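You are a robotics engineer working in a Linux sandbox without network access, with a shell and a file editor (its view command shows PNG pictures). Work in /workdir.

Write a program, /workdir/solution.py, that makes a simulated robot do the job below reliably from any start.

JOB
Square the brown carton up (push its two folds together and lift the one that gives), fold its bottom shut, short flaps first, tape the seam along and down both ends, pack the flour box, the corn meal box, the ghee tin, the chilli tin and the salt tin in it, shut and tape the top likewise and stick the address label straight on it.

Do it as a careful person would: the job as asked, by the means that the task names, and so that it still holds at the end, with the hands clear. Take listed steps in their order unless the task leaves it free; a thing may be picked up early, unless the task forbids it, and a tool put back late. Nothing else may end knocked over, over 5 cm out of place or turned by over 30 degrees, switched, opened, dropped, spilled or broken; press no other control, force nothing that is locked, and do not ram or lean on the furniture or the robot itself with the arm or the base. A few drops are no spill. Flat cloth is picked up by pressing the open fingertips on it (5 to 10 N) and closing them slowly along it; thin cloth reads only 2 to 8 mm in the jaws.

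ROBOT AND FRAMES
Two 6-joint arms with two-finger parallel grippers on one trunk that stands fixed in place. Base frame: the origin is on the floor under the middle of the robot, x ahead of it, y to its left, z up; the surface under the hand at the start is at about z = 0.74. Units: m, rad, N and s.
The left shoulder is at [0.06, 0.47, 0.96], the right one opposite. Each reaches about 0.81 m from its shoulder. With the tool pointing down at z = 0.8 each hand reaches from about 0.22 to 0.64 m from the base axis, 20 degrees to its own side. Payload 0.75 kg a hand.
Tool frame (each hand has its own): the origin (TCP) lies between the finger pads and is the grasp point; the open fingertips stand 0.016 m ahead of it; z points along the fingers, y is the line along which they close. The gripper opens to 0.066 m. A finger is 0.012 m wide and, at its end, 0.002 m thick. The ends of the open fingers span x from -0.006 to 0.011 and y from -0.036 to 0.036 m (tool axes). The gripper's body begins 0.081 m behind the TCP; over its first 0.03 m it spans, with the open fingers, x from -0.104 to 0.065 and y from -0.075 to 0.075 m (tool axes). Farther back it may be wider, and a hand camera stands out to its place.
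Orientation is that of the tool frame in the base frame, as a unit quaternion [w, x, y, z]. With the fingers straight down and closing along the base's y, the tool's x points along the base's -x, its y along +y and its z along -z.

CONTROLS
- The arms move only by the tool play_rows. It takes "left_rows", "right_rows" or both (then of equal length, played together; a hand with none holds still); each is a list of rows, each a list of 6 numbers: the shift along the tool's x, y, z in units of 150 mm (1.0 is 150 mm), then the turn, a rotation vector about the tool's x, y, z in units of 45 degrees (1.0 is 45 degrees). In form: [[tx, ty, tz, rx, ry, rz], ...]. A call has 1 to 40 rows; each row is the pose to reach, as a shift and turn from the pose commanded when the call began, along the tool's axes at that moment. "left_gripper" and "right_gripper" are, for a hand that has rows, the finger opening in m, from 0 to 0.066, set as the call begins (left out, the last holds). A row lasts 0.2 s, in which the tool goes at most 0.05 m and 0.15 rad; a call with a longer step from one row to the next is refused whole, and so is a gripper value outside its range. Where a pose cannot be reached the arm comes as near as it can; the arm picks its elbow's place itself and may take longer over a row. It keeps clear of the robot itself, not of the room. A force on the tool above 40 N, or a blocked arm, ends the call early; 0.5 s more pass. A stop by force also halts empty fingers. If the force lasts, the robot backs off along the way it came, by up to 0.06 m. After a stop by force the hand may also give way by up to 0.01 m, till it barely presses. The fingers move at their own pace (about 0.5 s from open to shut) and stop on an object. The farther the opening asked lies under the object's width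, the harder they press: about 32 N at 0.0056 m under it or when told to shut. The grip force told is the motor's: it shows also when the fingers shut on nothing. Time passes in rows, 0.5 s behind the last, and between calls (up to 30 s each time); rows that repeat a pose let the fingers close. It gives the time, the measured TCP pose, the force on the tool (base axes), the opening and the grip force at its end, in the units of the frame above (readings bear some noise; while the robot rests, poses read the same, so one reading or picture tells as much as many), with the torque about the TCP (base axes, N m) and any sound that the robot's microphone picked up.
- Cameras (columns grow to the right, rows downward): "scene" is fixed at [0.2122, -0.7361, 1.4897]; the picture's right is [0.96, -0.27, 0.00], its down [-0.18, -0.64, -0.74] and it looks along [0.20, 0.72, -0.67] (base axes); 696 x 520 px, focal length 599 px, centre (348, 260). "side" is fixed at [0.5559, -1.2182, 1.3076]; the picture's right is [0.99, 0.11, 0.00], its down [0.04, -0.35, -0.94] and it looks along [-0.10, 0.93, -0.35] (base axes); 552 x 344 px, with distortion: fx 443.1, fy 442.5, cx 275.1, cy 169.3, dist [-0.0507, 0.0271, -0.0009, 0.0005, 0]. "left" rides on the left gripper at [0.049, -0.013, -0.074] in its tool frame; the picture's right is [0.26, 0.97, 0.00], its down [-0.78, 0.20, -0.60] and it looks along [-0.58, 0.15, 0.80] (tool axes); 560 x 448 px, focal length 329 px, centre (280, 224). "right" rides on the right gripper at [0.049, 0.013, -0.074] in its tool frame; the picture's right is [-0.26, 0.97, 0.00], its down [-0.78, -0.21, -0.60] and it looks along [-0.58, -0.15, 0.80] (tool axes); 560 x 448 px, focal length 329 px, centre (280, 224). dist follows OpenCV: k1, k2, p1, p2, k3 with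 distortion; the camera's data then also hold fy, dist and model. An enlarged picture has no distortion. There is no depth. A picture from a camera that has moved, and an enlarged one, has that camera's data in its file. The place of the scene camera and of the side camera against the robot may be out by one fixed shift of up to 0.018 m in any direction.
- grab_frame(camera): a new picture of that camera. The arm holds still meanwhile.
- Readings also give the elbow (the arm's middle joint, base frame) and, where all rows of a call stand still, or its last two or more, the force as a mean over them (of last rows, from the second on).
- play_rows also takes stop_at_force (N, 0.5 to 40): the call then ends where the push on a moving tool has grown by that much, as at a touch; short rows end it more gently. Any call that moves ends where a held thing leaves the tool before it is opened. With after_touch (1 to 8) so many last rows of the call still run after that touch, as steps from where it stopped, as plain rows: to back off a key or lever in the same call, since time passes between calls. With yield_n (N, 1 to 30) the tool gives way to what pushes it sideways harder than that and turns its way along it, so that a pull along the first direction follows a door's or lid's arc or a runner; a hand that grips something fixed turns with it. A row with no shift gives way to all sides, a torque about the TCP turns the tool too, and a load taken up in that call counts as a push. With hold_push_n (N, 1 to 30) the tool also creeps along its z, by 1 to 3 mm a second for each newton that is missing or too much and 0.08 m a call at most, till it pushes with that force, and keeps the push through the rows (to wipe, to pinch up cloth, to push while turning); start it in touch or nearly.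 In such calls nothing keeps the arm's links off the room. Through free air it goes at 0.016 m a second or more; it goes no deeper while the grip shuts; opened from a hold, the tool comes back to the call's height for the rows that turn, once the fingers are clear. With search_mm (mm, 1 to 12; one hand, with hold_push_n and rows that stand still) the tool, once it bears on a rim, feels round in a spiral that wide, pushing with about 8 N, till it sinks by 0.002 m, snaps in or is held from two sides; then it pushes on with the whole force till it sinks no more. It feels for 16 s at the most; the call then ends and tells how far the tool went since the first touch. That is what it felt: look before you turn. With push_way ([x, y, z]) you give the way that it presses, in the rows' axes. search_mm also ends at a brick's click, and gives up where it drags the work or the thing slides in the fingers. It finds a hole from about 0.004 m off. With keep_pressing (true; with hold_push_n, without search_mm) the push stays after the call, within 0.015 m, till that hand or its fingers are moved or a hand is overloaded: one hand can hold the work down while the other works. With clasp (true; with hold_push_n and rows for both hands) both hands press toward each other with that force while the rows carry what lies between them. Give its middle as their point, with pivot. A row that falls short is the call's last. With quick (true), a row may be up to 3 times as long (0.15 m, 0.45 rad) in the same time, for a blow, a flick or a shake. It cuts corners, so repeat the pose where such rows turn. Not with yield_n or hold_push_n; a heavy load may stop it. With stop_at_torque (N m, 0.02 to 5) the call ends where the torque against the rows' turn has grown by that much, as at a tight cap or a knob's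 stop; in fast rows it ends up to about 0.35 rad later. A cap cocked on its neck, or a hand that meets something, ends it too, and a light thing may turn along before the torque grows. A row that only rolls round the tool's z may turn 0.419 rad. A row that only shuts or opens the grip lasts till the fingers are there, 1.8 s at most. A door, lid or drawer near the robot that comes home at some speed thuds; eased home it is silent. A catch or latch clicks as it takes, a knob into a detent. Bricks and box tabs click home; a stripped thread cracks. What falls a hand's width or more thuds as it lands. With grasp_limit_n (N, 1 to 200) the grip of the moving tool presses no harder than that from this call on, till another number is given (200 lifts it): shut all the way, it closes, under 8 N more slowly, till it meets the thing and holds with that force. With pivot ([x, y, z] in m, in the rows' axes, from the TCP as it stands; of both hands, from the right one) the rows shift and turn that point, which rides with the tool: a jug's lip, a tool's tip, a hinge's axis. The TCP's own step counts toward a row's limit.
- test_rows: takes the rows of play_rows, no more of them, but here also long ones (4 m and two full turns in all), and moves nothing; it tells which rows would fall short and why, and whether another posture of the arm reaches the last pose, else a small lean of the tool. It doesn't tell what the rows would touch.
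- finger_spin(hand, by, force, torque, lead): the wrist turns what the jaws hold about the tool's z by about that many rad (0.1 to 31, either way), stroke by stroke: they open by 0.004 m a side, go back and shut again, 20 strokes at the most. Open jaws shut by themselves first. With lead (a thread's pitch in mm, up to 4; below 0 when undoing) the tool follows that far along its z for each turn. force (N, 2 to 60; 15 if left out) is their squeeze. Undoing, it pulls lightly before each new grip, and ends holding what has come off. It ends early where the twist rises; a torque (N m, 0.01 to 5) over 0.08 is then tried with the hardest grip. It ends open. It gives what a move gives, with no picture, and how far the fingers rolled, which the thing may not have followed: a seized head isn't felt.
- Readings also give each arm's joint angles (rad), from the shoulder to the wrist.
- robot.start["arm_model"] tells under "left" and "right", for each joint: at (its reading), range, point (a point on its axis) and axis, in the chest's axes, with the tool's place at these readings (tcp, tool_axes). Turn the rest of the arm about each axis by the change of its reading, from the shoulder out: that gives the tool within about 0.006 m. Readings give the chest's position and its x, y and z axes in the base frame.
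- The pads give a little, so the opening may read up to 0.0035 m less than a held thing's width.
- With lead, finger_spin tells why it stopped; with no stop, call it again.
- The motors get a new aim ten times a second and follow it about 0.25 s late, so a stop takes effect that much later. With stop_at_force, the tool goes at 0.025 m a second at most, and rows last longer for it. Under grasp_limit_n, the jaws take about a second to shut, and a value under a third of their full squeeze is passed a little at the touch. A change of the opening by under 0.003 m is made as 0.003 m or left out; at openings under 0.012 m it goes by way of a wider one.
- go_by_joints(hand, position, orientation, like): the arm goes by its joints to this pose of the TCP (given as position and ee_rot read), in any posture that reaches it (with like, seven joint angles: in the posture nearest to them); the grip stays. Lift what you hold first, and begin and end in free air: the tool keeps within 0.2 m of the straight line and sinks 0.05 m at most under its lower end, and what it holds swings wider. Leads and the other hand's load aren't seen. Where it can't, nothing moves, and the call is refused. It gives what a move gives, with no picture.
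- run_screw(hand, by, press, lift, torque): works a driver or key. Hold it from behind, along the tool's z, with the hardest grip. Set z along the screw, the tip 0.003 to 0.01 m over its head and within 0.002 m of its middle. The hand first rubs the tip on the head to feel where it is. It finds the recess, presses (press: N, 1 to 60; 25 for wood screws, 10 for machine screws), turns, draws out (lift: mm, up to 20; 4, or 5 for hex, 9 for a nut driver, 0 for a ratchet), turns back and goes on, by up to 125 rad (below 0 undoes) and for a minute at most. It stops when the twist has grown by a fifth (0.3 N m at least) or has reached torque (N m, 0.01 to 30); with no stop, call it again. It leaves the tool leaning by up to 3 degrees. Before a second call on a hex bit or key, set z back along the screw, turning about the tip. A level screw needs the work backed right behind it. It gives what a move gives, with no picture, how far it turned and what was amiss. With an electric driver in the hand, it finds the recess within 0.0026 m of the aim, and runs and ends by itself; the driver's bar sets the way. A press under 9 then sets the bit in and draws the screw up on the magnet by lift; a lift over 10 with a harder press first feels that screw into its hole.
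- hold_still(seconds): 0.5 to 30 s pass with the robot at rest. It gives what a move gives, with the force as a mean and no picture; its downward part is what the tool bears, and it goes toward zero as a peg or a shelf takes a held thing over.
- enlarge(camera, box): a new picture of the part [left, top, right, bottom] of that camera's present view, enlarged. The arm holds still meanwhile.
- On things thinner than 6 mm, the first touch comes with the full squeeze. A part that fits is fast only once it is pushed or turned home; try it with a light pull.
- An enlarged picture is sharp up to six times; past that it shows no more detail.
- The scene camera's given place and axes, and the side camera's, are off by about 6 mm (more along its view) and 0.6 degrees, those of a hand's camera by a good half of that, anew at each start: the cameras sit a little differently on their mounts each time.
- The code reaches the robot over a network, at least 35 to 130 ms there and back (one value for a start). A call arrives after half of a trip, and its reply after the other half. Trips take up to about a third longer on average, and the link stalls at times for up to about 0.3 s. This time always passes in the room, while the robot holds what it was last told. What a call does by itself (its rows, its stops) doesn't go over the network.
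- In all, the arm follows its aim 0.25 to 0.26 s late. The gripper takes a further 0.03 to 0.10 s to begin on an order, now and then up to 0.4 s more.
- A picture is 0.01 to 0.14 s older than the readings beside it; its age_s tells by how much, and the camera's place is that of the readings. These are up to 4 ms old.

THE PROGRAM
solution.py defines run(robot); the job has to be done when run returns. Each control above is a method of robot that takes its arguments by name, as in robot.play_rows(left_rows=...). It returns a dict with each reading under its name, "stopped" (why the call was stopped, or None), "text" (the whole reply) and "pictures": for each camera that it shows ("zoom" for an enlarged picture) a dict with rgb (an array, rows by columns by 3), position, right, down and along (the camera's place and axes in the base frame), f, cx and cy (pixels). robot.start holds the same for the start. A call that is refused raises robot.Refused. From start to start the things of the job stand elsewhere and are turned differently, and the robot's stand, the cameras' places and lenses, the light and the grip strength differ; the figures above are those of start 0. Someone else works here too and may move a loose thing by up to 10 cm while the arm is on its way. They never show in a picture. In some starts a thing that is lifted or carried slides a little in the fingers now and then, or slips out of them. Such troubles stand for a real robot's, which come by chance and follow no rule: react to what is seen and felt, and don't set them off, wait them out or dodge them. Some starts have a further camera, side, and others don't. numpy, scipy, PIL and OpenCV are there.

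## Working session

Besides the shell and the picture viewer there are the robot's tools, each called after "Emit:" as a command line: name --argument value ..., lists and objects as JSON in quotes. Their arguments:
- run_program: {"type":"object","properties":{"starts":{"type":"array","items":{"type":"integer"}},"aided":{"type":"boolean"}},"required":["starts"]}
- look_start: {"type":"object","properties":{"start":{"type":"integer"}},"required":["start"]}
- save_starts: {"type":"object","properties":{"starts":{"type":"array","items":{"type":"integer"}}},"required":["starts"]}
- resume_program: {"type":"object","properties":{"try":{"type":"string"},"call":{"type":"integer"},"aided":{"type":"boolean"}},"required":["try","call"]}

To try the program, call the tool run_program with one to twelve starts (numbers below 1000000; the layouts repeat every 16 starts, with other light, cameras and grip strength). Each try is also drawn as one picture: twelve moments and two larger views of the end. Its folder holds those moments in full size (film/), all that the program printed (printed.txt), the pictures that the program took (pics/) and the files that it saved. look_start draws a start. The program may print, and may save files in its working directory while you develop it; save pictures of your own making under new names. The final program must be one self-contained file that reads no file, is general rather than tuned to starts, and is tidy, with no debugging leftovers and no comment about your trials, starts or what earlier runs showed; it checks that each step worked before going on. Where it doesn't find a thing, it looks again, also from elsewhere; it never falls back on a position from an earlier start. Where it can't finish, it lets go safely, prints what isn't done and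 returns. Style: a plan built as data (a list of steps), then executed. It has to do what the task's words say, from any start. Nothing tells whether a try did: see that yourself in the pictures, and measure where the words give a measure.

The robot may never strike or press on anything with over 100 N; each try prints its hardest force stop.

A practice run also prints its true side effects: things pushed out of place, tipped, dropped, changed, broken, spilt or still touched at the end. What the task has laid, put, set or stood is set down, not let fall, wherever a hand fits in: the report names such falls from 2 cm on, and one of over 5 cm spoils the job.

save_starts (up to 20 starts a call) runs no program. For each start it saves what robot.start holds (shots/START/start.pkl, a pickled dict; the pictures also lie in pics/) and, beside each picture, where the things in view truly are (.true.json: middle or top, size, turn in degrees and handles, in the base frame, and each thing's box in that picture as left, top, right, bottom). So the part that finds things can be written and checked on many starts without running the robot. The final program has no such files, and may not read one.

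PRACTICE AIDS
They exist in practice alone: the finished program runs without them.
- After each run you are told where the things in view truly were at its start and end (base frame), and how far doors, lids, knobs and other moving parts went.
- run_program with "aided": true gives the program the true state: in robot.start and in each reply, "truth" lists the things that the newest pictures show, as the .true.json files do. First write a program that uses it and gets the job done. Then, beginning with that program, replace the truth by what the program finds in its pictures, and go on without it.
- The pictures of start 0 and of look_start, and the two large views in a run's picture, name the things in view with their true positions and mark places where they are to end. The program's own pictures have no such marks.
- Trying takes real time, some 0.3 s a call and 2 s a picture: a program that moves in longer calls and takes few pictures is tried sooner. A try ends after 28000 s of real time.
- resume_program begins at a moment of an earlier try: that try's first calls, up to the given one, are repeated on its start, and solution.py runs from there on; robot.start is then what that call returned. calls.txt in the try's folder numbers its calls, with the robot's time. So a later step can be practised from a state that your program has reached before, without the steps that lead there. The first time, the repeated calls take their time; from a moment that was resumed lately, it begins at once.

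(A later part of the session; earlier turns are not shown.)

```bash
cd /workdir/dev; cat core.py
```

```text
import collections
import contextlib
import copy
import itertools
import math

import cv2
import numpy as np
from scipy.ndimage import map_coordinates
from scipy.spatial.transform import Rotation

rad, deg = math.radians, math.degrees
X, Y, UP = np.eye(3)
TABLE = 0.74
TIP = 0.016


class Trouble(Exception):
    """A step did not work and cannot be mended."""


# ---------------------------------------------------------------- geometry

def unit(v):
    v = np.asarray(v, float)
    return v / np.linalg.norm(v)


def heading(angle):
    return np.array([math.cos(angle), math.sin(angle), 0.0])


def wrap(angle, period=2 * math.pi):
    return (angle + period / 2) % period - period / 2


def rotm(axis, angle):
    x, y, z = unit(axis)
    K = np.array([[0, -z, y], [z, 0, -x], [-y, x, 0]])
    return np.eye(3) + math.sin(angle) * K + (1 - math.cos(angle)) * K @ K


def rotvec(R):
    return Rotation.from_matrix(R).as_rotvec()


def pose(p, R=None):
    T = np.eye(4)
    T[:3, 3] = p
    if R is not None:
        T[:3, :3] = R
    return T


def level(p, yaw):
    return pose(p, rotm(UP, yaw))


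def inv(T):
    return pose(-T[:3, :3].T @ T[:3, 3], T[:3, :3].T)


def at(T, p):
    return np.asarray(p, float) @ T[:3, :3].T + T[:3, 3]


def axes(z, y=None, x=None):
    """The rotation with this z axis whose y (or x) axis lies nearest to the one given."""
    z = unit(z)
    if y is not None:
        y = unit(np.asarray(y, float) - z * np.dot(y, z))
        return np.column_stack([np.cross(y, z), y, z])
    x = unit(np.asarray(x, float) - z * np.dot(x, z))
    return np.column_stack([x, np.cross(z, x), z])


def slant(degrees, toward):
    """The direction that leans so far from straight down toward a level one."""
    return -UP * math.cos(rad(degrees)) + np.asarray(toward) * math.sin(rad(degrees))


def tip(p, R):
    """The tool pose whose fingertips stand at p."""
    return pose(np.asarray(p, float) - TIP * R[:, 2], R)


def shifted(T, d):
    return pose(T[:3, 3] + np.asarray(d, float), T[:3, :3])


def backed(T, d):
    return shifted(T, -d * T[:3, 2])


def swung(T, point, axis, angle):
    R = rotm(axis, angle)
    return pose(point + R @ (T[:3, 3] - point), R @ T[:3, :3])


def blend(A, B, s):
    turn = Rotation.from_rotvec(s * rotvec(A[:3, :3].T @ B[:3, :3])).as_matrix()
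    return pose(A[:3, 3] + s * (B[:3, 3] - A[:3, 3]), A[:3, :3] @ turn)


def carried(T, A, B):
    """T, shifted and turned on the spot as much as it takes from A to B."""
    return pose(T[:3, 3] + B[:3, 3] - A[:3, 3], B[:3, :3] @ A[:3, :3].T @ T[:3, :3])


def twist(v):
    return pose(v[3:], Rotation.from_rotvec(v[:3]).as_matrix())


def yaw_of(T):
    return math.atan2(T[1, 0], T[0, 0])


def apart(A, B):
    return np.linalg.norm(A[:3, 3] - B[:3, 3]), np.linalg.norm(rotvec(A[:3, :3].T @ B[:3, :3]))


def camera_pose(picture):
    return pose(picture["position"], np.column_stack([picture[k] for k in ("right", "down", "along")]))


# ---------------------------------------------------------------- the arms

REACH = 0.585
JOINTS = [0, 1, 3, 4, 5, 6]
STIFFNESS = np.array([65.0, 300, 300, 30, 80, 13])
HAND = np.array([[0, 0.036, TIP], [0, -0.036, TIP], [0, 0.075, -0.078], [0, -0.075, -0.078], [0.066, 0, -0.075],
                 [-0.11, 0, -0.10], [-0.11, 0, -0.145], [0.04, 0, -0.2], [-0.04, 0, -0.2]])


class Arm:
    """One arm: its kinematics, its readings, where it is meant to be (aim) and what it was told (cmd)."""

    def __init__(self, name, start):
        model, chest = start["arm_model"][name], np.array(start["chest position"])
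        self.name = name
        self.side = 1 if name == "left" else -1
        self.zero = np.array(model["at"])[JOINTS]
        self.limits = np.array(model["range"])[JOINTS]
        self.points = np.array(model["point"])[JOINTS] + chest
        self.axes = np.array([unit(model["axis"][i]) for i in JOINTS])
        R = np.array(model["tool_axes"]).T
        self.home = pose(np.array(model["tcp"]) + chest, axes(R[:, 2], y=R[:, 1]))
        self.shoulder = self.points[1]
        self.offset, self.lens = np.zeros(6), np.zeros(6)
        self.park = pose([0.33, 0.33 * self.side, 1.03], axes(-UP, y=Y))
        self.hold(None)
        self.read(start)
        self.rebase()
        self.mount = inv(self.reading) @ camera_pose(start["pictures"][name])

    def read(self, reply):
        n = self.name
        w, x, y, z = reply[n + "_ee_rot"]
        self.reading = pose(reply[n + "_position"], Rotation.from_quat([x, y, z, w]).as_matrix())
        self.q = np.array(reply[n + "_joint angles"])[JOINTS]
        self.T = self.corrected(self.reading, self.q, self.offset)
        self.gap = reply[n + "_finger_gap"]

    def corrected(self, T, q, offset):
        """Where the tool is when it reads T at the joint readings q, if these are out by offset."""
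        return carried(T, self.fk(q - self.offset)[0], self.fk(q - self.offset + offset)[0])

    def calibrate(self, offset, lens):
        """Take over by how much the joints' readings and the place of the hand's camera are out."""
        self.aim = carried(self.aim, self.fk(self.q_aim)[0], self.fk(self.q_aim - self.offset + offset)[0])
        self.offset, self.lens = offset, lens
        self.T = self.corrected(self.reading, self.q, offset)

    def hold(self, weight, middle=(0, 0, 0), contact=(0, 0, TIP)):
        """Note what the hand carries: its weight (N), its middle and the point that it pushes with (tool frame)."""
        self.burden, self.contact = (weight or 0.0, np.array(middle, float)), np.array(contact, float)

    def rebase(self):
        """Begin anew from where the arm is, as the robot does after a stop."""
        self.aim, self.cmd = self.T, self.reading
        self.q_aim = self.ik(self.T, self.q)[0]
        self.slack, self.push, self.trim = np.zeros(6), np.zeros(3), np.zeros(3)

    @property
    def tips(self):
        return at(self.T, [0, 0, TIP])

    @property
    def lag(self):
        """How far the fingertips are short of their aim."""
        return at(self.aim, [0, 0, TIP]) - self.tips

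    def fk(self, q):
        R, t = np.eye(3), np.zeros(3)
        points, lines = np.empty((6, 3)), np.empty((6, 3))
        for i in range(6):
            points[i], lines[i] = R @ self.points[i] + t, R @ self.axes[i]
            R = R @ rotm(self.axes[i], q[i] + self.offset[i] - self.zero[i])
            t = points[i] - R @ self.points[i]
        return pose(t, R) @ self.home, points, lines

    def ik(self, T, q, rounds=40):
        q = np.array(q, float)
        for _ in range(rounds):
            F, points, lines = self.fk(q)
            e = np.r_[T[:3, 3] - F[:3, 3], 0.2 * rotvec(T[:3, :3] @ F[:3, :3].T)]
            if np.linalg.norm(e) < 1e-4:
                break
            J = np.vstack([np.cross(lines, F[:3, 3] - points).T, 0.2 * lines.T])
            d = J.T @ np.linalg.solve(J @ J.T + 1e-4 * np.eye(6), e)
            q = np.clip(q + d * min(1, 0.4 / np.abs(d).max()), self.limits[:, 0], self.limits[:, 1])
        return q, np.linalg.norm(e)

    def postures(self, T):
        """The joint angles, elbow up, that reach T."""
        found = []
        for roll in (-2.2, -0.7, 0.7, 2.2):
            for bend in (-1.0, 1.0):
                for spin in (-1.6, 1.6):
                    q, miss = self.ik(T, [0.6, 0.3, 1.5, roll, bend, spin], 25)
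                    if miss < 3e-4 and all(np.abs(q - other).max() > 0.1 for other in found):
                        found.append(q)
        return found

    def room(self, q, poses):
        """How far (rad) the joints stay from their limits and from a stretched wrist along poses; -1 if out of reach."""
        least, T = 1.0, self.fk(q)[0]
        for goal in poses:
            d, a = apart(T, goal)
            n = max(1, math.ceil(max(d / 0.04, a / 0.15)))
            for i in range(n):
                nxt, miss = self.ik(blend(T, goal, (i + 1) / n), q, 12)
                if miss > 3e-4 or np.abs(nxt - q).max() > 0.7:
                    return -1.0
                q = nxt
                least = min(least, (q - self.limits[:, 0]).min(), (self.limits[:, 1] - q).min(), abs(q[4]))
            T = goal
        return least

    def route(self, q_goal):
        """Joint angles by which the wrist turns evenly to q_goal while no part of the hand sinks on the way."""
        ends = self.aim, self.fk(q_goal)[0]
        lowest = [at(T, HAND)[:, 2].min() for T in ends]
        n = math.ceil(max(apart(*ends)[0] / 0.035, np.abs(q_goal - self.q_aim).max() / 0.1, 1))
        way = []
        for s in np.arange(1, n) / n:
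            q = self.q_aim + s * (q_goal - self.q_aim)
            for _ in range(8):
                F, points, lines = self.fk(q)
                e = blend(*ends, s)[:3, 3] - F[:3, 3]
                e[2] = lowest[0] + s * (lowest[1] - lowest[0]) - at(F, HAND)[:, 2].min()
                J = np.cross(lines[:3], F[:3, 3] - points[:3]).T
                q[:3] += np.clip(J.T @ np.linalg.solve(J @ J.T + 2e-3 * np.eye(3), e), -0.2, 0.2)
                q[2] = np.clip(q[2], 0.6, 2.8)
            way.append(q)
        return way + [q_goal]

    def span(self, T):
        """How far the wrist is from the shoulder with the tool at T."""
        return np.linalg.norm(at(T, [0, 0, -0.2]) - self.shoulder)

    def gaze(self, eye, target, down=-UP):
        """The tool pose that puts the hand's camera at eye, with target in its picture above the fingers."""
        return pose(eye, axes(np.asarray(target) - eye, y=down) @ rotm(X, -0.2)) @ inv(self.mount)

    def give(self, way):
        """How far (m) the fingertips yield along way for each newton along it."""
        F, points, lines = self.fk(self.q_aim)
        return float(((np.cross(lines, at(F, self.contact) - points) @ way) ** 2 / STIFFNESS).sum())

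    def advance(self, T, push):
        """Aim at T with this push at the fingertips; returns the pose to command, which leads by the joints' give."""
        q, _ = self.ik(shifted(T, self.trim), self.q_aim)
        F, points, lines = self.fk(q)
        lever = np.cross(lines[1], points[4] - points[1])[2]
        low = np.array([-0.003, min(0.068 * lever, -0.008), -0.016, -0.003, -0.004, -0.004])
        high = np.array([0.003, 0.010 * lever, 0.0, 0.003, 0.004, 0.004])
        give = np.cross(lines, at(F, self.contact) - points) / STIFFNESS[:, None]
        sag = np.cross(lines, at(F, self.burden[1]) - points)[:, 2] * self.burden[0] / STIFFNESS
        self.slack = np.clip(self.slack + 3 * (q - self.q_aim) + 4 * give @ (push - self.push), low, high)
        self.aim, self.q_aim, self.push = T, q, push
        return carried(shifted(T, self.trim), F, self.fk(q - self.offset + self.slack + sag + give @ push)[0])


class Bot:
    """Moves both arms through absolute poses."""

    def __init__(self, robot):
        self.robot = robot
        self.last, self.sounds = robot.start, ""
        self.L, self.R = Arm("left", robot.start), Arm("right", robot.start)
        self.arms = (self.L, self.R)

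    def took(self, reply):
        self.last = reply
        self.sounds += str(reply.get("heard") or "") + " "
        for arm in self.arms:
            arm.read(reply)
        return reply

    def listen(self):
        """What has been heard since the last time."""
        sounds, self.sounds = self.sounds, ""
        return sounds

    def tell(self, arm, T, q):
        """Command the pose T outright, in the posture q."""
        x, y, z, w = Rotation.from_matrix(T[:3, :3]).as_quat()
        like = np.insert(q, 2, 0.0).tolist()
        try:
            self.took(self.robot.go_by_joints(hand=arm.name, position=T[:3, 3].tolist(), orientation=[w, x, y, z], like=like))
        except self.robot.Refused:
            log("      REFUSED", sys.exc_info()[1])  #D
            return False
        arm.cmd = T
        return not self.last["stopped"]

    def anchor(self, arm):
        """Make the arm's command the pose that it has, after it has fallen short."""
        log("      ANCHOR", arm.name, mm(arm.lag))  #D
        arm.rebase()
        self.tell(arm, arm.cmd, arm.q)

    def change_posture(self, arm, q_goal):
        """Go to q_goal by rows, but by the joints where the wrist passes through its stretched position."""
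        log("      route", arm.name, arm.q_aim.round(2), q_goal.round(2)) if VERBOSE else 0  #D
        way, side = arm.route(q_goal), np.sign(arm.q_aim[4])
        before = [q for q in way if q[4] * side > 0.25 or q_goal[4] * side > 0]
        after = [q for q in way[len(before):] if q[4] * side < -0.25] or way[len(before):][-1:]
        if before and self.move({arm: [arm.fk(q)[0] for q in before]}, step=0.04, turn=0.14):
            return
        if after:
            arm.q_aim = after[0]
            if not self.tell(arm, arm.advance(arm.fk(after[0])[0], arm.push), after[0]):
                return self.anchor(arm)
            self.move({arm: [arm.fk(q)[0] for q in after]}, step=0.04, turn=0.14)

    def ready(self, arm, poses):
        """Take the arm through free air to the first of poses, in a posture from which it can follow the others."""
        arm.trim = np.zeros(3)
        for _ in range(3):
            if arm.room(arm.q_aim, poses) > 0.15:
                self.move({arm: poses[0]}, step=0.04, turn=0.13)
            else:
                scored = [(min(arm.room(q, poses), 0.3) - 0.03 * np.abs(q - arm.q).sum(), tuple(q)) for q in arm.postures(poses[0])]
                if not scored or max(scored)[0] < -0.5:
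                    break
                self.change_posture(arm, np.array(max(scored)[1]))
            if apart(arm.T, arm.aim)[0] > 0.025:
                self.anchor(arm)
            arm.q_aim = arm.ik(arm.aim, arm.q)[0]
            if apart(arm.aim, poses[0])[0] < 0.001 and arm.room(arm.q_aim, poses) > 0:
                return
        raise Trouble(f"the {arm.name} arm cannot reach its work")

    def settle(self, *arms):
        """Make up, in the moves that follow, for how far these hands rest from their aims in free air."""
        for arm in arms:
            arm.trim = np.clip(arm.trim + arm.lag, -0.02, 0.02)

    def move(self, ways, grips=None, pushes=None, step=0.03, turn=0.11, rest=0, **options):
        """Take each arm in ways through its poses, together. Returns why it was stopped, or None."""
        grips, pushes = grips or {}, pushes or {}
        ways = {arm: [w] if isinstance(w, np.ndarray) else list(w) for arm, w in ways.items()}
        for arm in list(grips) + list(pushes):
            ways.setdefault(arm, [arm.aim])
        legs = max(len(w) for w in ways.values())
        ways = {arm: [arm.aim] + w + [w[-1]] * (legs - len(w)) for arm, w in ways.items()}
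        aims = {arm: [] for arm in ways}
        for i in range(legs):
            spans = [apart(w[i], w[i + 1]) for w in ways.values()]
            n = max(1, *(math.ceil(max(d / step, a / turn)) for d, a in spans))
            for arm, w in ways.items():
                aims[arm] += [blend(w[i], w[i + 1], (j + 1) / n) for j in range(n)]
        cmds = {}
        for arm, poses in aims.items():
            first, last = arm.push, np.asarray(pushes.get(arm, np.zeros(3)), float)
            cmds[arm] = [arm.cmd] + [arm.advance(T, first + (last - first) * (j + 1) / len(poses)) for j, T in enumerate(poses)]
        rows = {arm: [] for arm in ways}
        for i in range(len(next(iter(aims.values())))):
            spans = [apart(c[i], c[i + 1]) for c in cmds.values()]
            n = max(1, *(math.ceil(max(d / min(0.048, step + 0.008), a / 0.145)) for d, a in spans))
            for arm, c in cmds.items():
                rows[arm] += [blend(c[i], c[i + 1], (j + 1) / n) for j in range(n)]
        for arm in rows:
            rows[arm] += rows[arm][-1:] * rest
        for i in range(0, len(next(iter(rows.values()))), 40):
            call = dict(options)
            for arm, poses in rows.items():
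                steps = [inv(arm.cmd) @ T for T in poses[i:i + 40]]
                call[arm.name + "_rows"] = [np.r_[D[:3, 3] / 0.15, rotvec(D[:3, :3]) / (math.pi / 4)].tolist() for D in steps]
                arm.cmd = poses[i:i + 40][-1]
                if i == 0 and arm in grips:
                    call[arm.name + "_gripper"] = float(grips[arm])
            stopped = self.took(self.robot.play_rows(**call))["stopped"]
            if stopped or "out of reach" in self.last["text"]:
                for arm in rows:
                    (Arm.rebase if stopped else self.anchor)(arm)
                return stopped or "out of reach"
        return None
```

```bash
cd /workdir/dev; cat vis.py j0.py
```

```text
# ---------------------------------------------------------------- pictures

def ramp(v, low, high):
    return np.clip((v - low) / (high - low), 0, 1)


class View:
    """A picture, its colours measured against grey, and its camera."""

    def __init__(self, picture, arm=None):
        self.rgb, self.arm = picture["rgb"], arm
        self.camera = camera_pose(picture)
        self.f, self.centre = picture["f"], np.array([picture["cx"], picture["cy"]])
        if arm is not None:
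            self.reading, self.q, self.mount = arm.reading, arm.q, inv(arm.reading) @ self.camera
            self.camera = self.placed(arm.offset, arm.lens)
        smooth = cv2.GaussianBlur(self.rgb.astype(np.float32), (0, 0), 0.8)
        r, g, b = np.moveaxis(np.log(smooth + 8), 2, 0)
        light, warm, green = smooth.mean(2), r - b, g - (r + b) / 2
        grey = (np.abs(warm - 0.03) < 0.2) & (np.abs(green) < 0.08) & (light > 70) & (light < 240)
        usual = [np.median(v[grey]) for v in (light, warm, green)] if grey.sum() > 500 else [130.0, 0.0, 0.0]
        self.light, self.warm, self.green = light / usual[0], warm - usual[1], green - usual[2]
        dark = (self.light < 0.55) & (np.abs(self.warm) < 0.17) & (np.abs(self.green) < 0.08) | (smooth.max(2) < 0.38 * usual[0])
        self.hidden = cv2.dilate(cv2.morphologyEx(dark.astype(np.uint8), cv2.MORPH_OPEN, np.ones((7, 7))), np.ones((7, 7)))

    def placed(self, offset, lens):
        """The pose of a hand's camera if the joints' readings and its mount are out by so much."""
        return self.arm.corrected(self.reading, self.q, offset) @ twist(lens) @ self.mount

    def colour(self, name):
        """How much (0 to 1) each pixel has of this colour."""
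        w, g = self.warm, self.green
        if name == "brown":
            return ramp(w, 0.12, 0.42) * ramp(g + 0.06 * w, -0.06, -0.02) * ramp(0.25 * w - g, -0.05, -0.01)
        if name == "orange":
            return ramp(w, 0.66, 0.9) * ramp(g, -0.08, -0.03) * ramp(0.26 * w - g, -0.02, 0.03)
        if name == "red":
            return ramp(w, 0.15, 0.55) * ramp(-g - 0.15 * w, -0.02, 0.04)
        if name == "yellow":
            return ramp(w, 0.3, 0.9) * ramp(g - 0.25 * w, -0.02, 0.03)
        if name == "blue":
            return ramp(-w, 0.12, 0.45) * ramp(-g, -0.25, -0.15)
        if name == "green":
            return ramp(g - 1.2 * np.maximum(w, 0), 0.1, 0.3)
        coarse = cv2.resize(self.light, None, fx=0.125, fy=0.125, interpolation=cv2.INTER_AREA)
        n = 1 + 2 * math.ceil(0.006 * self.f / max(self.camera[2, 3] - TABLE - 0.06, 0.1))
        filled = cv2.morphologyEx(coarse, cv2.MORPH_CLOSE, np.ones((5, 5)))
        around = cv2.dilate(cv2.morphologyEx(filled, cv2.MORPH_OPEN, cv2.getStructuringElement(cv2.MORPH_ELLIPSE, (n, n))), np.ones((5, 5)))
        around = cv2.resize(np.maximum(around, 0.9), self.light.shape[::-1])
        return ramp(self.light / around, 1.0, 1.3) * ramp(-np.hypot(w, g), -0.35, -0.25)

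    def pixels(self, points, camera=None):
        p = at(inv(self.camera if camera is None else camera), points)
        return self.centre + self.f * p[..., :2] / np.maximum(p[..., 2:], 0.02)

    def ground(self, pixels, z):
        """Where the rays through these pixels meet the height z."""
        u = (np.asarray(pixels, float) - self.centre) / self.f
        d = np.concatenate([u, np.ones_like(u[..., :1])], -1) @ self.camera[:3, :3].T
        return self.camera[:3, 3] + d * (z - self.camera[2, 3]) / np.minimum(d[..., 2:], -1e-3)

    def sample(self, image, pixels, outside=0.0):
        u = np.asarray(pixels, np.float32)
        values = map_coordinates(image, [u[..., 1].ravel(), u[..., 0].ravel()], np.float32, order=1, cval=outside)
        return values.reshape(u.shape[:-1])

    def cover(self, solids, shrink=1, camera=None):
        """The picture of convex solids, and the pixels of their corners."""
        image = np.zeros([n // shrink for n in self.rgb.shape[:2]], np.uint8)
        u = self.pixels(np.concatenate(solids), camera)
        fixed = np.round(np.clip((u + 0.5) / shrink - 0.5, -4000, 4000) * 8).astype(np.int32)
        for corners in np.split(fixed, np.cumsum([len(solid) for solid in solids])[:-1]):
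            cv2.fillConvexPoly(image, cv2.convexHull(corners), 1, shift=3)
        return image, u

    def outline(self, solids, camera=None, spacing=5):
        """Points along the outline of convex solids: the two corners that each lies between, its share, its normal."""
        cover, u = self.cover(solids, 1, camera)
        rims, first = [], 0
        for solid in solids:
            hull = first + cv2.convexHull(u[first:first + len(solid)].astype(np.float32), returnPoints=False)[:, 0]
            rims += zip(hull, np.roll(hull, -1))
            first += len(solid)
        rows = []
        for i, j in rims:
            length = np.linalg.norm(u[j] - u[i])
            n = min(200, int(length / spacing + 0.7))
            rows += [(i, j, (k + 0.5) / n, (u[j, 1] - u[i, 1]) / length, (u[i, 0] - u[j, 0]) / length) for k in range(n)]
        rows = np.array(rows).reshape(-1, 5)
        i, j, t, normal = rows[:, 0].astype(int), rows[:, 1].astype(int), rows[:, 2:3], rows[:, 3:]
        p = u[i] * (1 - t) + u[j] * t
        free = sum(self.sample(cover, p + d * normal, 1) for d in (1.8, 4.5)) < 0.5
        free &= self.sample(cover, p - 3 * normal) > 0.5
        return i[free], j[free], t[free], normal[free]

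    def edges(self, mask, points, normals, reach):
        """How far along each normal the mask ends, how sharply, and whether that place can be seen."""
        d = np.arange(-reach - 3, reach + 4)
        line = points[:, None] + d[:, None] * normals[:, None]
        profile, blind = self.sample(mask, line), self.sample(self.hidden, line, 1) > 0
        part = lambda v, k: v[:, 3 + k:v.shape[1] - 3 + k]
        fall = sum(w * (part(profile, -k) - part(profile, k)) for k, w in ((1, 0.4), (2, 0.35), (3, 0.25)))
        fall[part(blind, 0) | part(blind, 2) | part(blind, -2)] = 0
        best = np.argmax(fall * (1 - 0.4 * (d[3:-3] / reach) ** 2), 1)
        a, b, c = (fall[np.arange(len(best)), np.clip(best + k, 0, 2 * reach)] for k in (-1, 0, 1))
        fine = np.clip(0.5 * (a - c) / np.minimum(a - 2 * b + c, -1e-3), -0.5, 0.5)
        return best - reach + fine, b, ~blind[:, reach + 3]


def fit(shape, guess, doubt, views, masks, reaches=(14, 10, 7, 5, 4, 4), cameras=None, start=None):
    """Adjust the values of a shape till its outline lies on the masks' edges; doubt is how far each may be from guess.

    Returns the values, the share of the visible outline that lies on an edge, and the number of such points."""
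    guess, doubt = np.array(guess, float), np.array(doubt, float)
    cameras = cameras or (lambda values: [view.camera for view in views])
    x = guess if start is None else np.array(start, float)
    for reach in reaches:
        solids, places = shape(x), cameras(x)
        varied = [(np.concatenate(shape(x + d)), cameras(x + d)) for d in 1e-3 * np.diag(doubt)]
        slopes, offsets, weights, visible = [], [], [], 0
        for k, (view, mask) in enumerate(zip(views, masks)):
            i, j, t, normal = view.outline(solids, places[k])
            u = np.array([view.pixels(corners, moved[k]) for corners, moved in [(np.concatenate(solids), places)] + varied])
            p = u[:, i] * (1 - t) + u[:, j] * t
            offset, sharpness, seen = view.edges(mask, p[0], normal, reach)
            slopes.append(1e3 * ((p[1:] - p[0]) * normal).sum(2).T)
            offsets.append(offset)
            weights.append(ramp(sharpness, 0.15, 0.45))
            visible += seen.sum()
        J, offset, weight = np.concatenate(slopes), np.concatenate(offsets), np.concatenate(weights)
        step = np.zeros(len(x))
        for width in (reach, 0.6 * reach, 0.4 * reach):
            w = weight / (1 + ((offset - J @ step) / width) ** 2) ** 2 / (0.75 * reach) ** 2
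            step = np.linalg.solve(J.T @ (J * w[:, None]) + np.eye(len(x)), J.T @ (w * offset) - (x - guess) / doubt)
        x = x + step * doubt
    good = int(((np.abs(offset - J @ step) < 2.2) & (weight > 0.3)).sum())
    return x, good / max(visible, 1), good


def coverage(shape, views, masks):
    """A score, by a shape's values, of how much it covers of the masks and how little of the rest."""
    gains = [cv2.resize((2 * mask - 1) * (1 - view.hidden), None, fx=0.25, fy=0.25, interpolation=cv2.INTER_AREA)
             for view, mask in zip(views, masks)]

    def score(x):
        solids = shape(x)
        return sum(float(gain[view.cover(solids, 4)[0] > 0].sum()) for view, gain in zip(views, gains))

    return score


def swing(score, x, hinges):
    """The values x, with the angles of these hinges changed where another one scores clearly better."""
    for i in hinges:
        tried = [np.r_[x[:i], rad(angle), x[i + 1:]] for angle in range(-70, 91, 10)]
        scores = np.array([score(values) for values in tried])
        if scores.max() > score(x) + 50:
            x = min(itertools.compress(tried, scores > scores.max() - 10), key=lambda values: abs(values[i] - x[i]))
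    return x


def search(shape, seeds, strides, views, masks, keep=3):
    """The values, starting from the best few seeds, at which a shape covers the masks best."""
    score, found = coverage(shape, views, masks), []
    for best, x in sorted(((score(x), tuple(x)) for x in np.array(seeds, float)), reverse=True)[:keep]:
        steps = np.diag(strides)[np.nonzero(strides)]
        for scale in (1, 1, 0.5, 0.25):
            for _ in range(12):
                nearby = max((score(x + d), tuple(x + d)) for d in scale * np.vstack([steps, -steps]))
                if nearby[0] <= best:
                    break
                best, x = nearby
        found.append((best, x))
    return [np.array(x) for _, x in sorted(found, reverse=True)]


def blobs(views, masks, z, size):
    """Where patches of the masks, about size across, lie if they are at the height z."""
    places = []
    for view, mask in zip(views, masks):
        solid = cv2.morphologyEx((mask > 0.5).astype(np.uint8), cv2.MORPH_CLOSE, np.ones((5, 5)))
        _, _, stats, middles = cv2.connectedComponentsWithStats(solid)
        for area, p in zip(stats[1:, 4], view.ground(middles[1:], z)):
            across = math.sqrt(area) * np.linalg.norm(p - view.camera[:3, 3]) / view.f
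            if 0.35 * size < across < 3 * size and 0.1 < p[0] < 0.9 and abs(p[1]) < 0.85:
                places.append(p[:2])
    return places


# ---------------------------------------------------------------- shapes

LONG, SHORT, FLAP, BOARD, INSET = 0.21, 0.15, 0.077, 0.0036, 0.002
HINGE = {"long": 0.0505, "short": 0.0465}
CUBE = np.array([[i, j, k] for i in (0, 1) for j in (0, 1) for k in (0, 1)], float)
LYING = np.column_stack([X, UP, -Y])


def block(corner, *sides):
    return corner + CUBE @ np.array(sides)


def slab(middle, size):
    return np.asarray(middle) + (CUBE - 0.5) * size


def drum(x, y, radius, low, high, corners=20):
    return np.array([[x, y, z] + radius * heading(a) for a in np.arange(corners) * 2 * math.pi / corners for z in (low, high)])


def carton(upper, lower, shear=0.0, stance=np.eye(3)):
    """The boards of the carton as it rests on the table.

    upper and lower are the flaps' angles, inward, at the walls toward -y, +x, +y and -x; shear leans the short walls."""
    across = SHORT * heading(math.pi / 2 - shear)
    posts = np.array([0 * X, LONG * X, LONG * X + across, across]) - (LONG * X + across) / 2
    boards = []
    for k, kind in enumerate(("long", "short") * 2):
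        a, side = posts[k], posts[(k + 1) % 4] - posts[k]
        u, h = unit(side), HINGE[kind]
        out = np.array([u[1], -u[0], 0])
        boards.append(block(a - h * UP, side, BOARD * out, 2 * h * UP))
        for way, angle in ((UP, upper[k]), (-UP, lower[k])):
            c, s = math.cos(angle), math.sin(angle)
            n = c * out + s * way
            boards.append(block(a + INSET * u + h * way + BOARD / 2 * (out - n), side - 2 * INSET * u, BOARD * n, FLAP * (c * way - s * out)))
    boards = np.array(boards) @ stance.T
    return boards - boards[..., 2].min() * UP


def placed(solids):
    """The shape of solids that stand on the table at x, y and yaw."""
    return lambda v: [at(level([v[0], v[1], TABLE], v[2]), solid) for solid in solids]


FLAT = carton([0] * 4, [0] * 4, rad(88), LYING)
GUN_RED = [slab([-0.0893, -0.0167, 0], [0.1285, 0.021, 0.03]), drum(0.0353, 0.0100, 0.037, 0.024, 0.0255)]
Thing = collections.namedtuple("Thing", "colour solids size turns")
THINGS = {
    "flour box": Thing("blue", [slab([0, 0, 0.021], [0.10, 0.054, 0.042])], (0.10, 0.054, 0.042), range(0, 180, 30)),
    "corn meal box": Thing("yellow", [slab([0, 0, 0.021], [0.10, 0.054, 0.042])], (0.10, 0.054, 0.042), range(0, 180, 30)),
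    "ghee tin": Thing("green", [drum(0, 0, 0.0245, 0.041, 0.042)], (0.054, 0.054, 0.042), [0]),
    "chilli tin": Thing("red", [drum(0, 0, 0.0205, 0.035, 0.036)], (0.046, 0.046, 0.036), [0]),
    "salt tin": Thing("white", [drum(0, 0, 0.0215, 0.035, 0.036)], (0.046, 0.046, 0.036), [0]),
    "tape gun": Thing("red", [solid + 0.029 * UP for solid in GUN_RED], (0.307, 0.075, 0.058), range(0, 360, 20)),
    "label": Thing("white", [slab([0, 0, 0.075], [0.114, 0.076, 0.0004])], (0.114, 0.076, 0.075), range(-90, 90, 30)),
}


def seen_as(name, view):
    """The view and the mask in which a thing shows; the label's feeder is dark but hides nothing."""
    if name == "label":
        view = copy.copy(view)
        view.hidden = 0 * view.hidden
    return view, view.colour(THINGS[name].colour)


def track(name, view, F):
    """The frame of a thing that is thought to be at F, or None if it isn't there."""
    thing, (view, mask) = THINGS[name], seen_as(name, view)
    shape = placed([solid + (F[2, 3] - TABLE) * UP for solid in thing.solids])
    doubt = [0.01, 0.01, 0.05 if len(thing.turns) > 1 else 1e-3]
    x, share, n = fit(shape, [*F[:2, 3], yaw_of(F)], doubt, [view], [mask], (24, 16, 10, 7, 5, 5))
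    log("      track", name, mm(x[:2] - F[:2, 3]), round(deg(x[2] - yaw_of(F)), 1), round(share, 2), n, "view", view.n)  #D
    return level([*x[:2], F[2, 3]], x[2]) if share > 0.55 and n > 15 else None


def shows(name, view, F):
    """Whether a good part of the place where a thing should be seen has its colour."""
    thing = THINGS[name]
    where = (view.cover([at(F, solid) for solid in thing.solids])[0] > 0) & (view.hidden == 0)
    log("      shows", name, round(float(view.colour(thing.colour)[where].mean()), 2), where.sum(), "view", view.n)  #D
    return where.sum() > 50 and view.colour(thing.colour)[where].mean() > 0.2


def find(name, views, allowed):
    """The frame of a thing, at a place that is allowed, from the view that shows it best; or None."""
    thing = THINGS[name]
    shape, turning, found = placed(thing.solids), len(thing.turns) > 1, []
    for view, mask in (seen_as(name, view) for view in views):
        seeds = [[*p, rad(a)] for p in blobs([view], [mask], TABLE + thing.size[2], thing.size[1]) if allowed(p) for a in thing.turns]
        for guess in search(shape, seeds, [0.012, 0.012, 0.15 * turning], [view], [mask], 5):
            x, share, n = fit(shape, guess, [0.02, 0.02, 0.2 if turning else 1e-3], [view], [mask], (8, 6, 4, 4, 3))
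            whole = n / max(len(view.outline(shape(x), None)[0]), 1)
            u = (view.pixels(np.concatenate(shape(x))) - view.centre) / view.centre
            if share > 0.7 and whole > 0.6 and n > 12 and np.abs(u).max() < 1.02 and allowed(x[:2]):
                found.append((whole - 0.3 * np.linalg.norm(u.mean(0)), tuple(x)))
    return level([*max(found)[1][:2], TABLE], max(found)[1][2]) if found else None


def table_edge(views, out, span, along, unseen):
    """How far along out the table reaches: the longest straight step in colour within span, or unseen if none shows."""
    ds = np.arange(*span, 0.003)
    grid = ds[:, None, None] * out + np.arange(*along, 0.01)[:, None] * np.abs(np.cross(out, UP)) + TABLE * UP
    steps = np.zeros(len(ds))
    for view in views:
        u = view.pixels(grid)
        grey = (np.hypot(view.warm, view.green) < 0.12) & (view.light > 0.6) & (view.hidden == 0)
        light, warm, table = (view.sample(v, u, np.nan) for v in (np.log(view.light + 0.05), view.warm, grey.astype(np.float32)))
        change = np.nan_to_num(np.hypot(light[4:] - light[:-4], 2 * (warm[4:] - warm[:-4])) * table[:-4])
        steps[2:-2] += (ramp(change, 0.08, 0.25) * (np.nan_to_num(warm[4:]) < 0.42)).sum(1)
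    log("   edge", ds[np.argmax(steps)], steps.max(), np.median(steps))  #D
    return ds[np.argmax(steps)] if steps.max() > 40 + 5 * np.median(steps) else unseen


# ---------------------------------------------------------------- finding things

GOODS = ("flour box", "corn meal box", "ghee tin", "chilli tin", "salt tin")
ARM_DOUBT = [0.012, 0.012, 0.015, 0.03, 0.03, 0.05] + [0.006] * 3 + [0.002] * 3
PLATFORM = 0.17


class Job(Bot):
    """The robot, and what it has found out about the things on the table."""

    def __init__(self, robot):
        super().__init__(robot)
        self.box = self.shear = self.flaps = self.views = None
        self.near = self.far = self.left = None
        self.grip = self.gun_home = None
        self.spots, self.sites, self.packed = {}, {}, set()
        self.upright = self.anchored = False
        self.attempt = 0

    def view(self, arm):
        return View(self.robot.grab_frame(camera=arm.name)["pictures"][arm.name], arm)

    def aim_at(self, arm, target, lean=15, distance=0.36, swing=0):
        """The pose for a picture of target from the side of the arm's shoulder, or as near to that as the arm reaches."""
        target = np.array([*target[:2], TABLE + 0.02])
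        out = heading(math.atan2(*(target - arm.shoulder)[1::-1]) + rad(swing))
        for more in (0, 10, -10, 20, -20, 30):
            T = arm.gaze(target - distance * slant(lean + more, out), target, -out)
            if 0.25 < arm.span(T) < REACH and at(T, HAND)[:, 0].min() > 0.08:
                break
        return T

    def look(self, arm, target, *how):
        self.ready(arm, [self.aim_at(arm, target, *how)])
        return self.view(arm)

    def park(self, *arms):
        for arm in arms or self.arms:
            self.ready(arm, [arm.park])

    def wait(self, seconds):
        self.took(self.robot.hold_still(seconds=seconds))


def cardboard(views):
    return [view.colour("brown") * (1 - view.colour("orange")) for view in views]


def spot_flat_carton(job):
    """Roughly where the flat carton lies, give or take a half turn."""
    views = []
    for arm in job.arms:
        views.append(job.look(arm, [0.42, 0.06 + 0.12 * job.attempt * arm.side], 25, 0.42))
        job.park(arm)
    masks = cardboard(views)
    seeds = [[*p, a] for p in blobs(views, masks, TABLE, 0.3) for a in np.radians(range(0, 180, 15))]
    return search(placed([FLAT.reshape(-1, 3)]), seeds, [0.02, 0.02, 0.1], views, masks)[:1]


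def varied_looks(arm, target, count=7):
    """Poses that show target and differ in their joint angles as much as can be."""
    found = []
    for x, y, z, roll in itertools.product((0.24, 0.33, 0.42), (-0.06, 0.06, 0.18, 0.3), (1.08, 1.15), range(-120, 121, 40)):
        T = arm.gaze(np.array([x, target[1] + arm.side * y, z]), target, -heading(rad(roll)))
        hand = at(T, HAND)
        if hand[:, 2].min() > 0.93 and 0.15 < hand[:, 0].min() and hand[:, 0].max() < target[0] + 0.1 and arm.span(T) < REACH:
            q, miss = arm.ik(T, [0.8, 0.3, 1.3, 0, 1.3, 0.5], 20)
            if miss < 3e-4 and q[4] > 0 and arm.room(q, [T]) > 0.3:
                found.append((q, T))
    chosen = found[:1]
    while len(chosen) < min(count, len(found)):
        chosen.append(max(found, key=lambda f: min(np.linalg.norm((f[0] - q) * [2, 2, 2, 1, 1.5, 0.6]) for q, _ in chosen)))
    return [T for _, T in sorted(chosen, key=lambda f: f[0][5])]


def calibrate(job):
    """Find the flat carton, and from many views of it by how much the joints' readings and the cameras are out."""
    job.park()
    job.move({}, grips={job.L: 0.066, job.R: 0.066})
    errors = lambda x, arm: np.split(x[3:15] if arm is job.L else x[15:], 2)
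    for guess in spot_flat_carton(job):
        views = []
        for arm in job.arms:
            for T in varied_looks(arm, np.array([*guess[:2], TABLE])):
                job.ready(arm, [T])
                views.append(job.view(arm))
            job.park(arm)
        masks, cameras = cardboard(views), lambda x: [view.placed(*errors(x, view.arm)) for view in views]
        x, share, n = max((fit(placed(FLAT), np.r_[guess - [0, 0, half], np.zeros(24)], [0.05, 0.05, 0.2] + 2 * ARM_DOUBT, views, masks,
                               (60, 45, 32, 24, 16, 12, 8, 6, 4, 4, 4), cameras) for half in (0, math.pi)), key=lambda f: f[1])
        log("   calibrated", x[:3], round(share, 2), n, mm(x[3:15]), mm(x[15:]))  #D
        if share > 0.7:
            for arm in job.arms:
                arm.calibrate(*errors(x, arm))
            for view, camera in zip(views, cameras(x)):
                view.camera = camera
            job.box = level([*x[:2], TABLE], x[2])
            check_flat(job)  #D
            job.near = -table_edge(views, -X, (-0.46, -0.15), (-0.4, 0.6), -PLATFORM)
            job.far = max(job.near + 0.36, at(job.box, FLAT)[..., 0].max())


def may_lie(job, name):
    """A test of whether a thing may be at a place, given where the others are."""
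    def test(p):
        others = [F for other, F in job.spots.items() if other != name and F[2, 3] == TABLE]
        side = p[1] > -0.05 if name in GOODS else p[1] < (job.spots["tape gun"][1, 3] - 0.05 if name == "label" else 0)
        return side and p[0] > job.near - 0.02 and all(np.linalg.norm(p - F[:2, 3]) > 0.04 for F in others)
    return test


def seek(job, name, views=()):
    """Find a thing: in the views at hand, else where it was seen last, else all over its side of the table."""
    arm = job.L if name in GOODS else job.R
    targets = [[x, y] for y in ((0.3, 0.5, 0.12) if arm is job.L else (-0.2, -0.4)) for x in (0.3, 0.46, 0.62)]
    looks = [(job.spots[name][:2, 3], 15, 0.34, swing) for swing in (0, 45) if name in job.spots]
    looks += [(target, lean, 0.38, swing) for lean, swing in ((20, 0), (30, -30 * arm.side)) for target in targets]
    F = find(name, views, may_lie(job, name))
    while F is None and looks:
        F = find(name, [job.look(arm, *looks.pop(0))], may_lie(job, name))
    if F is None:
        raise Trouble(f"the {name} was not found")
    job.spots[name] = F
    check_spot(job, name)  #D
    return F


def survey(job):
    """Find the goods, the tape gun, the label and the table's left edge."""
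    views = [job.look(job.L, [job.near + x, y], 20, 0.38) for x, y in ((0.12, 0.28), (0.12, 0.5), (0.35, 0.5), (0.35, 0.28))]
    job.left = table_edge(views, Y, (0.5, 0.85), (job.near, job.near + 0.4), 0.56)
    for name in GOODS:
        seek(job, name, views)
    job.park(job.L)
    views = [job.look(job.R, [job.near + 0.25, y], 20, 0.38) for y in (-0.2, -0.38)]
    for name in ("tape gun", "label"):
        seek(job, name, views)
    job.park(job.R)


def around(guess):
    """Values of x, y and yaw round those of guess."""
    return [np.r_[guess[:2] + d, guess[2] + a] for d in itertools.product((-0.12, -0.06, 0, 0.06, 0.12), repeat=2) for a in (-0.4, 0, 0.4)]


def measure(job, shape, guess, doubt, height, hinges=()):
    """Look at the carton with both hands and fit shape to it; the first three values are its x, y and yaw."""
    guess = np.array(guess, float)
    for attempt in range(3):
        job.views, middle = [], np.array([*guess[:2], TABLE + height / 2])
        for arm in job.arms:
            eye = [max(middle[0] - 0.1, 0.24) + 0.03 * attempt, middle[1] + arm.side * 0.27, TABLE + 0.33 + 0.4 * height]
            job.ready(arm, [arm.gaze(np.array(eye), middle)])
            job.views.append(job.view(arm))
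        masks, start = cardboard(job.views), guess
        for _ in range(4):
            x, share, n = fit(shape, start, doubt, job.views, masks, (30, 22, 16, 12, 8, 6, 5, 5))
            log("   measure", mm(x[:2]), np.degrees(x[2:]).round(1), round(share, 2), n, "views", job.views[0].n)  #D
            start = swing(coverage(shape, job.views, masks), x, hinges)
            if start is x and share > 0.55 and n > 60:
                job.box = level([*x[:2], TABLE], x[2])
                return x
            if share < 0.45 or start is x:
                seeds = [np.r_[place, rest[3:]] for place in around(guess) for rest in (guess, start)]
                start = search(shape, seeds, [0.02, 0.02, 0.1] + [0] * (len(guess) - 3), job.views, masks)[0]
        guess = start
    raise Trouble("the carton could not be measured")


def values_of(F):
    return [*F[:2, 3], yaw_of(F)]


def measure_flat(job):
    """Find the flat carton again."""
    measure(job, placed(FLAT), values_of(job.box), [0.03, 0.03, 0.15], 0)
    check_flat(job)  #D
    return job.box


def standing(job):
    """The shape of the standing box: x, y, yaw, the angles of its left, right, near and far upper flaps, and shear."""
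    return lambda v: placed(carton([v[3], v[5], v[4], v[6]], [job.upright * math.pi / 2] * 4, v[7]))(v)


def measure_box(job, B, long, short):
    """Find the standing box near B, and the angles of its upper flaps, which should be near these."""
    guess = values_of(B) + [rad(long), rad(long), rad(short), rad(short), 0]
    doubt = [0.03, 0.03, 0.15, 0.2, 0.2] + [0.05 if short > 80 else 0.2] * 2 + [0.02 if job.upright else 0.1]
    job.flaps = np.degrees(measure(job, standing(job), guess, doubt, 0.16 if job.upright else 0.25, range(3, 7))[3:7])
    check_box(job)  #D
```

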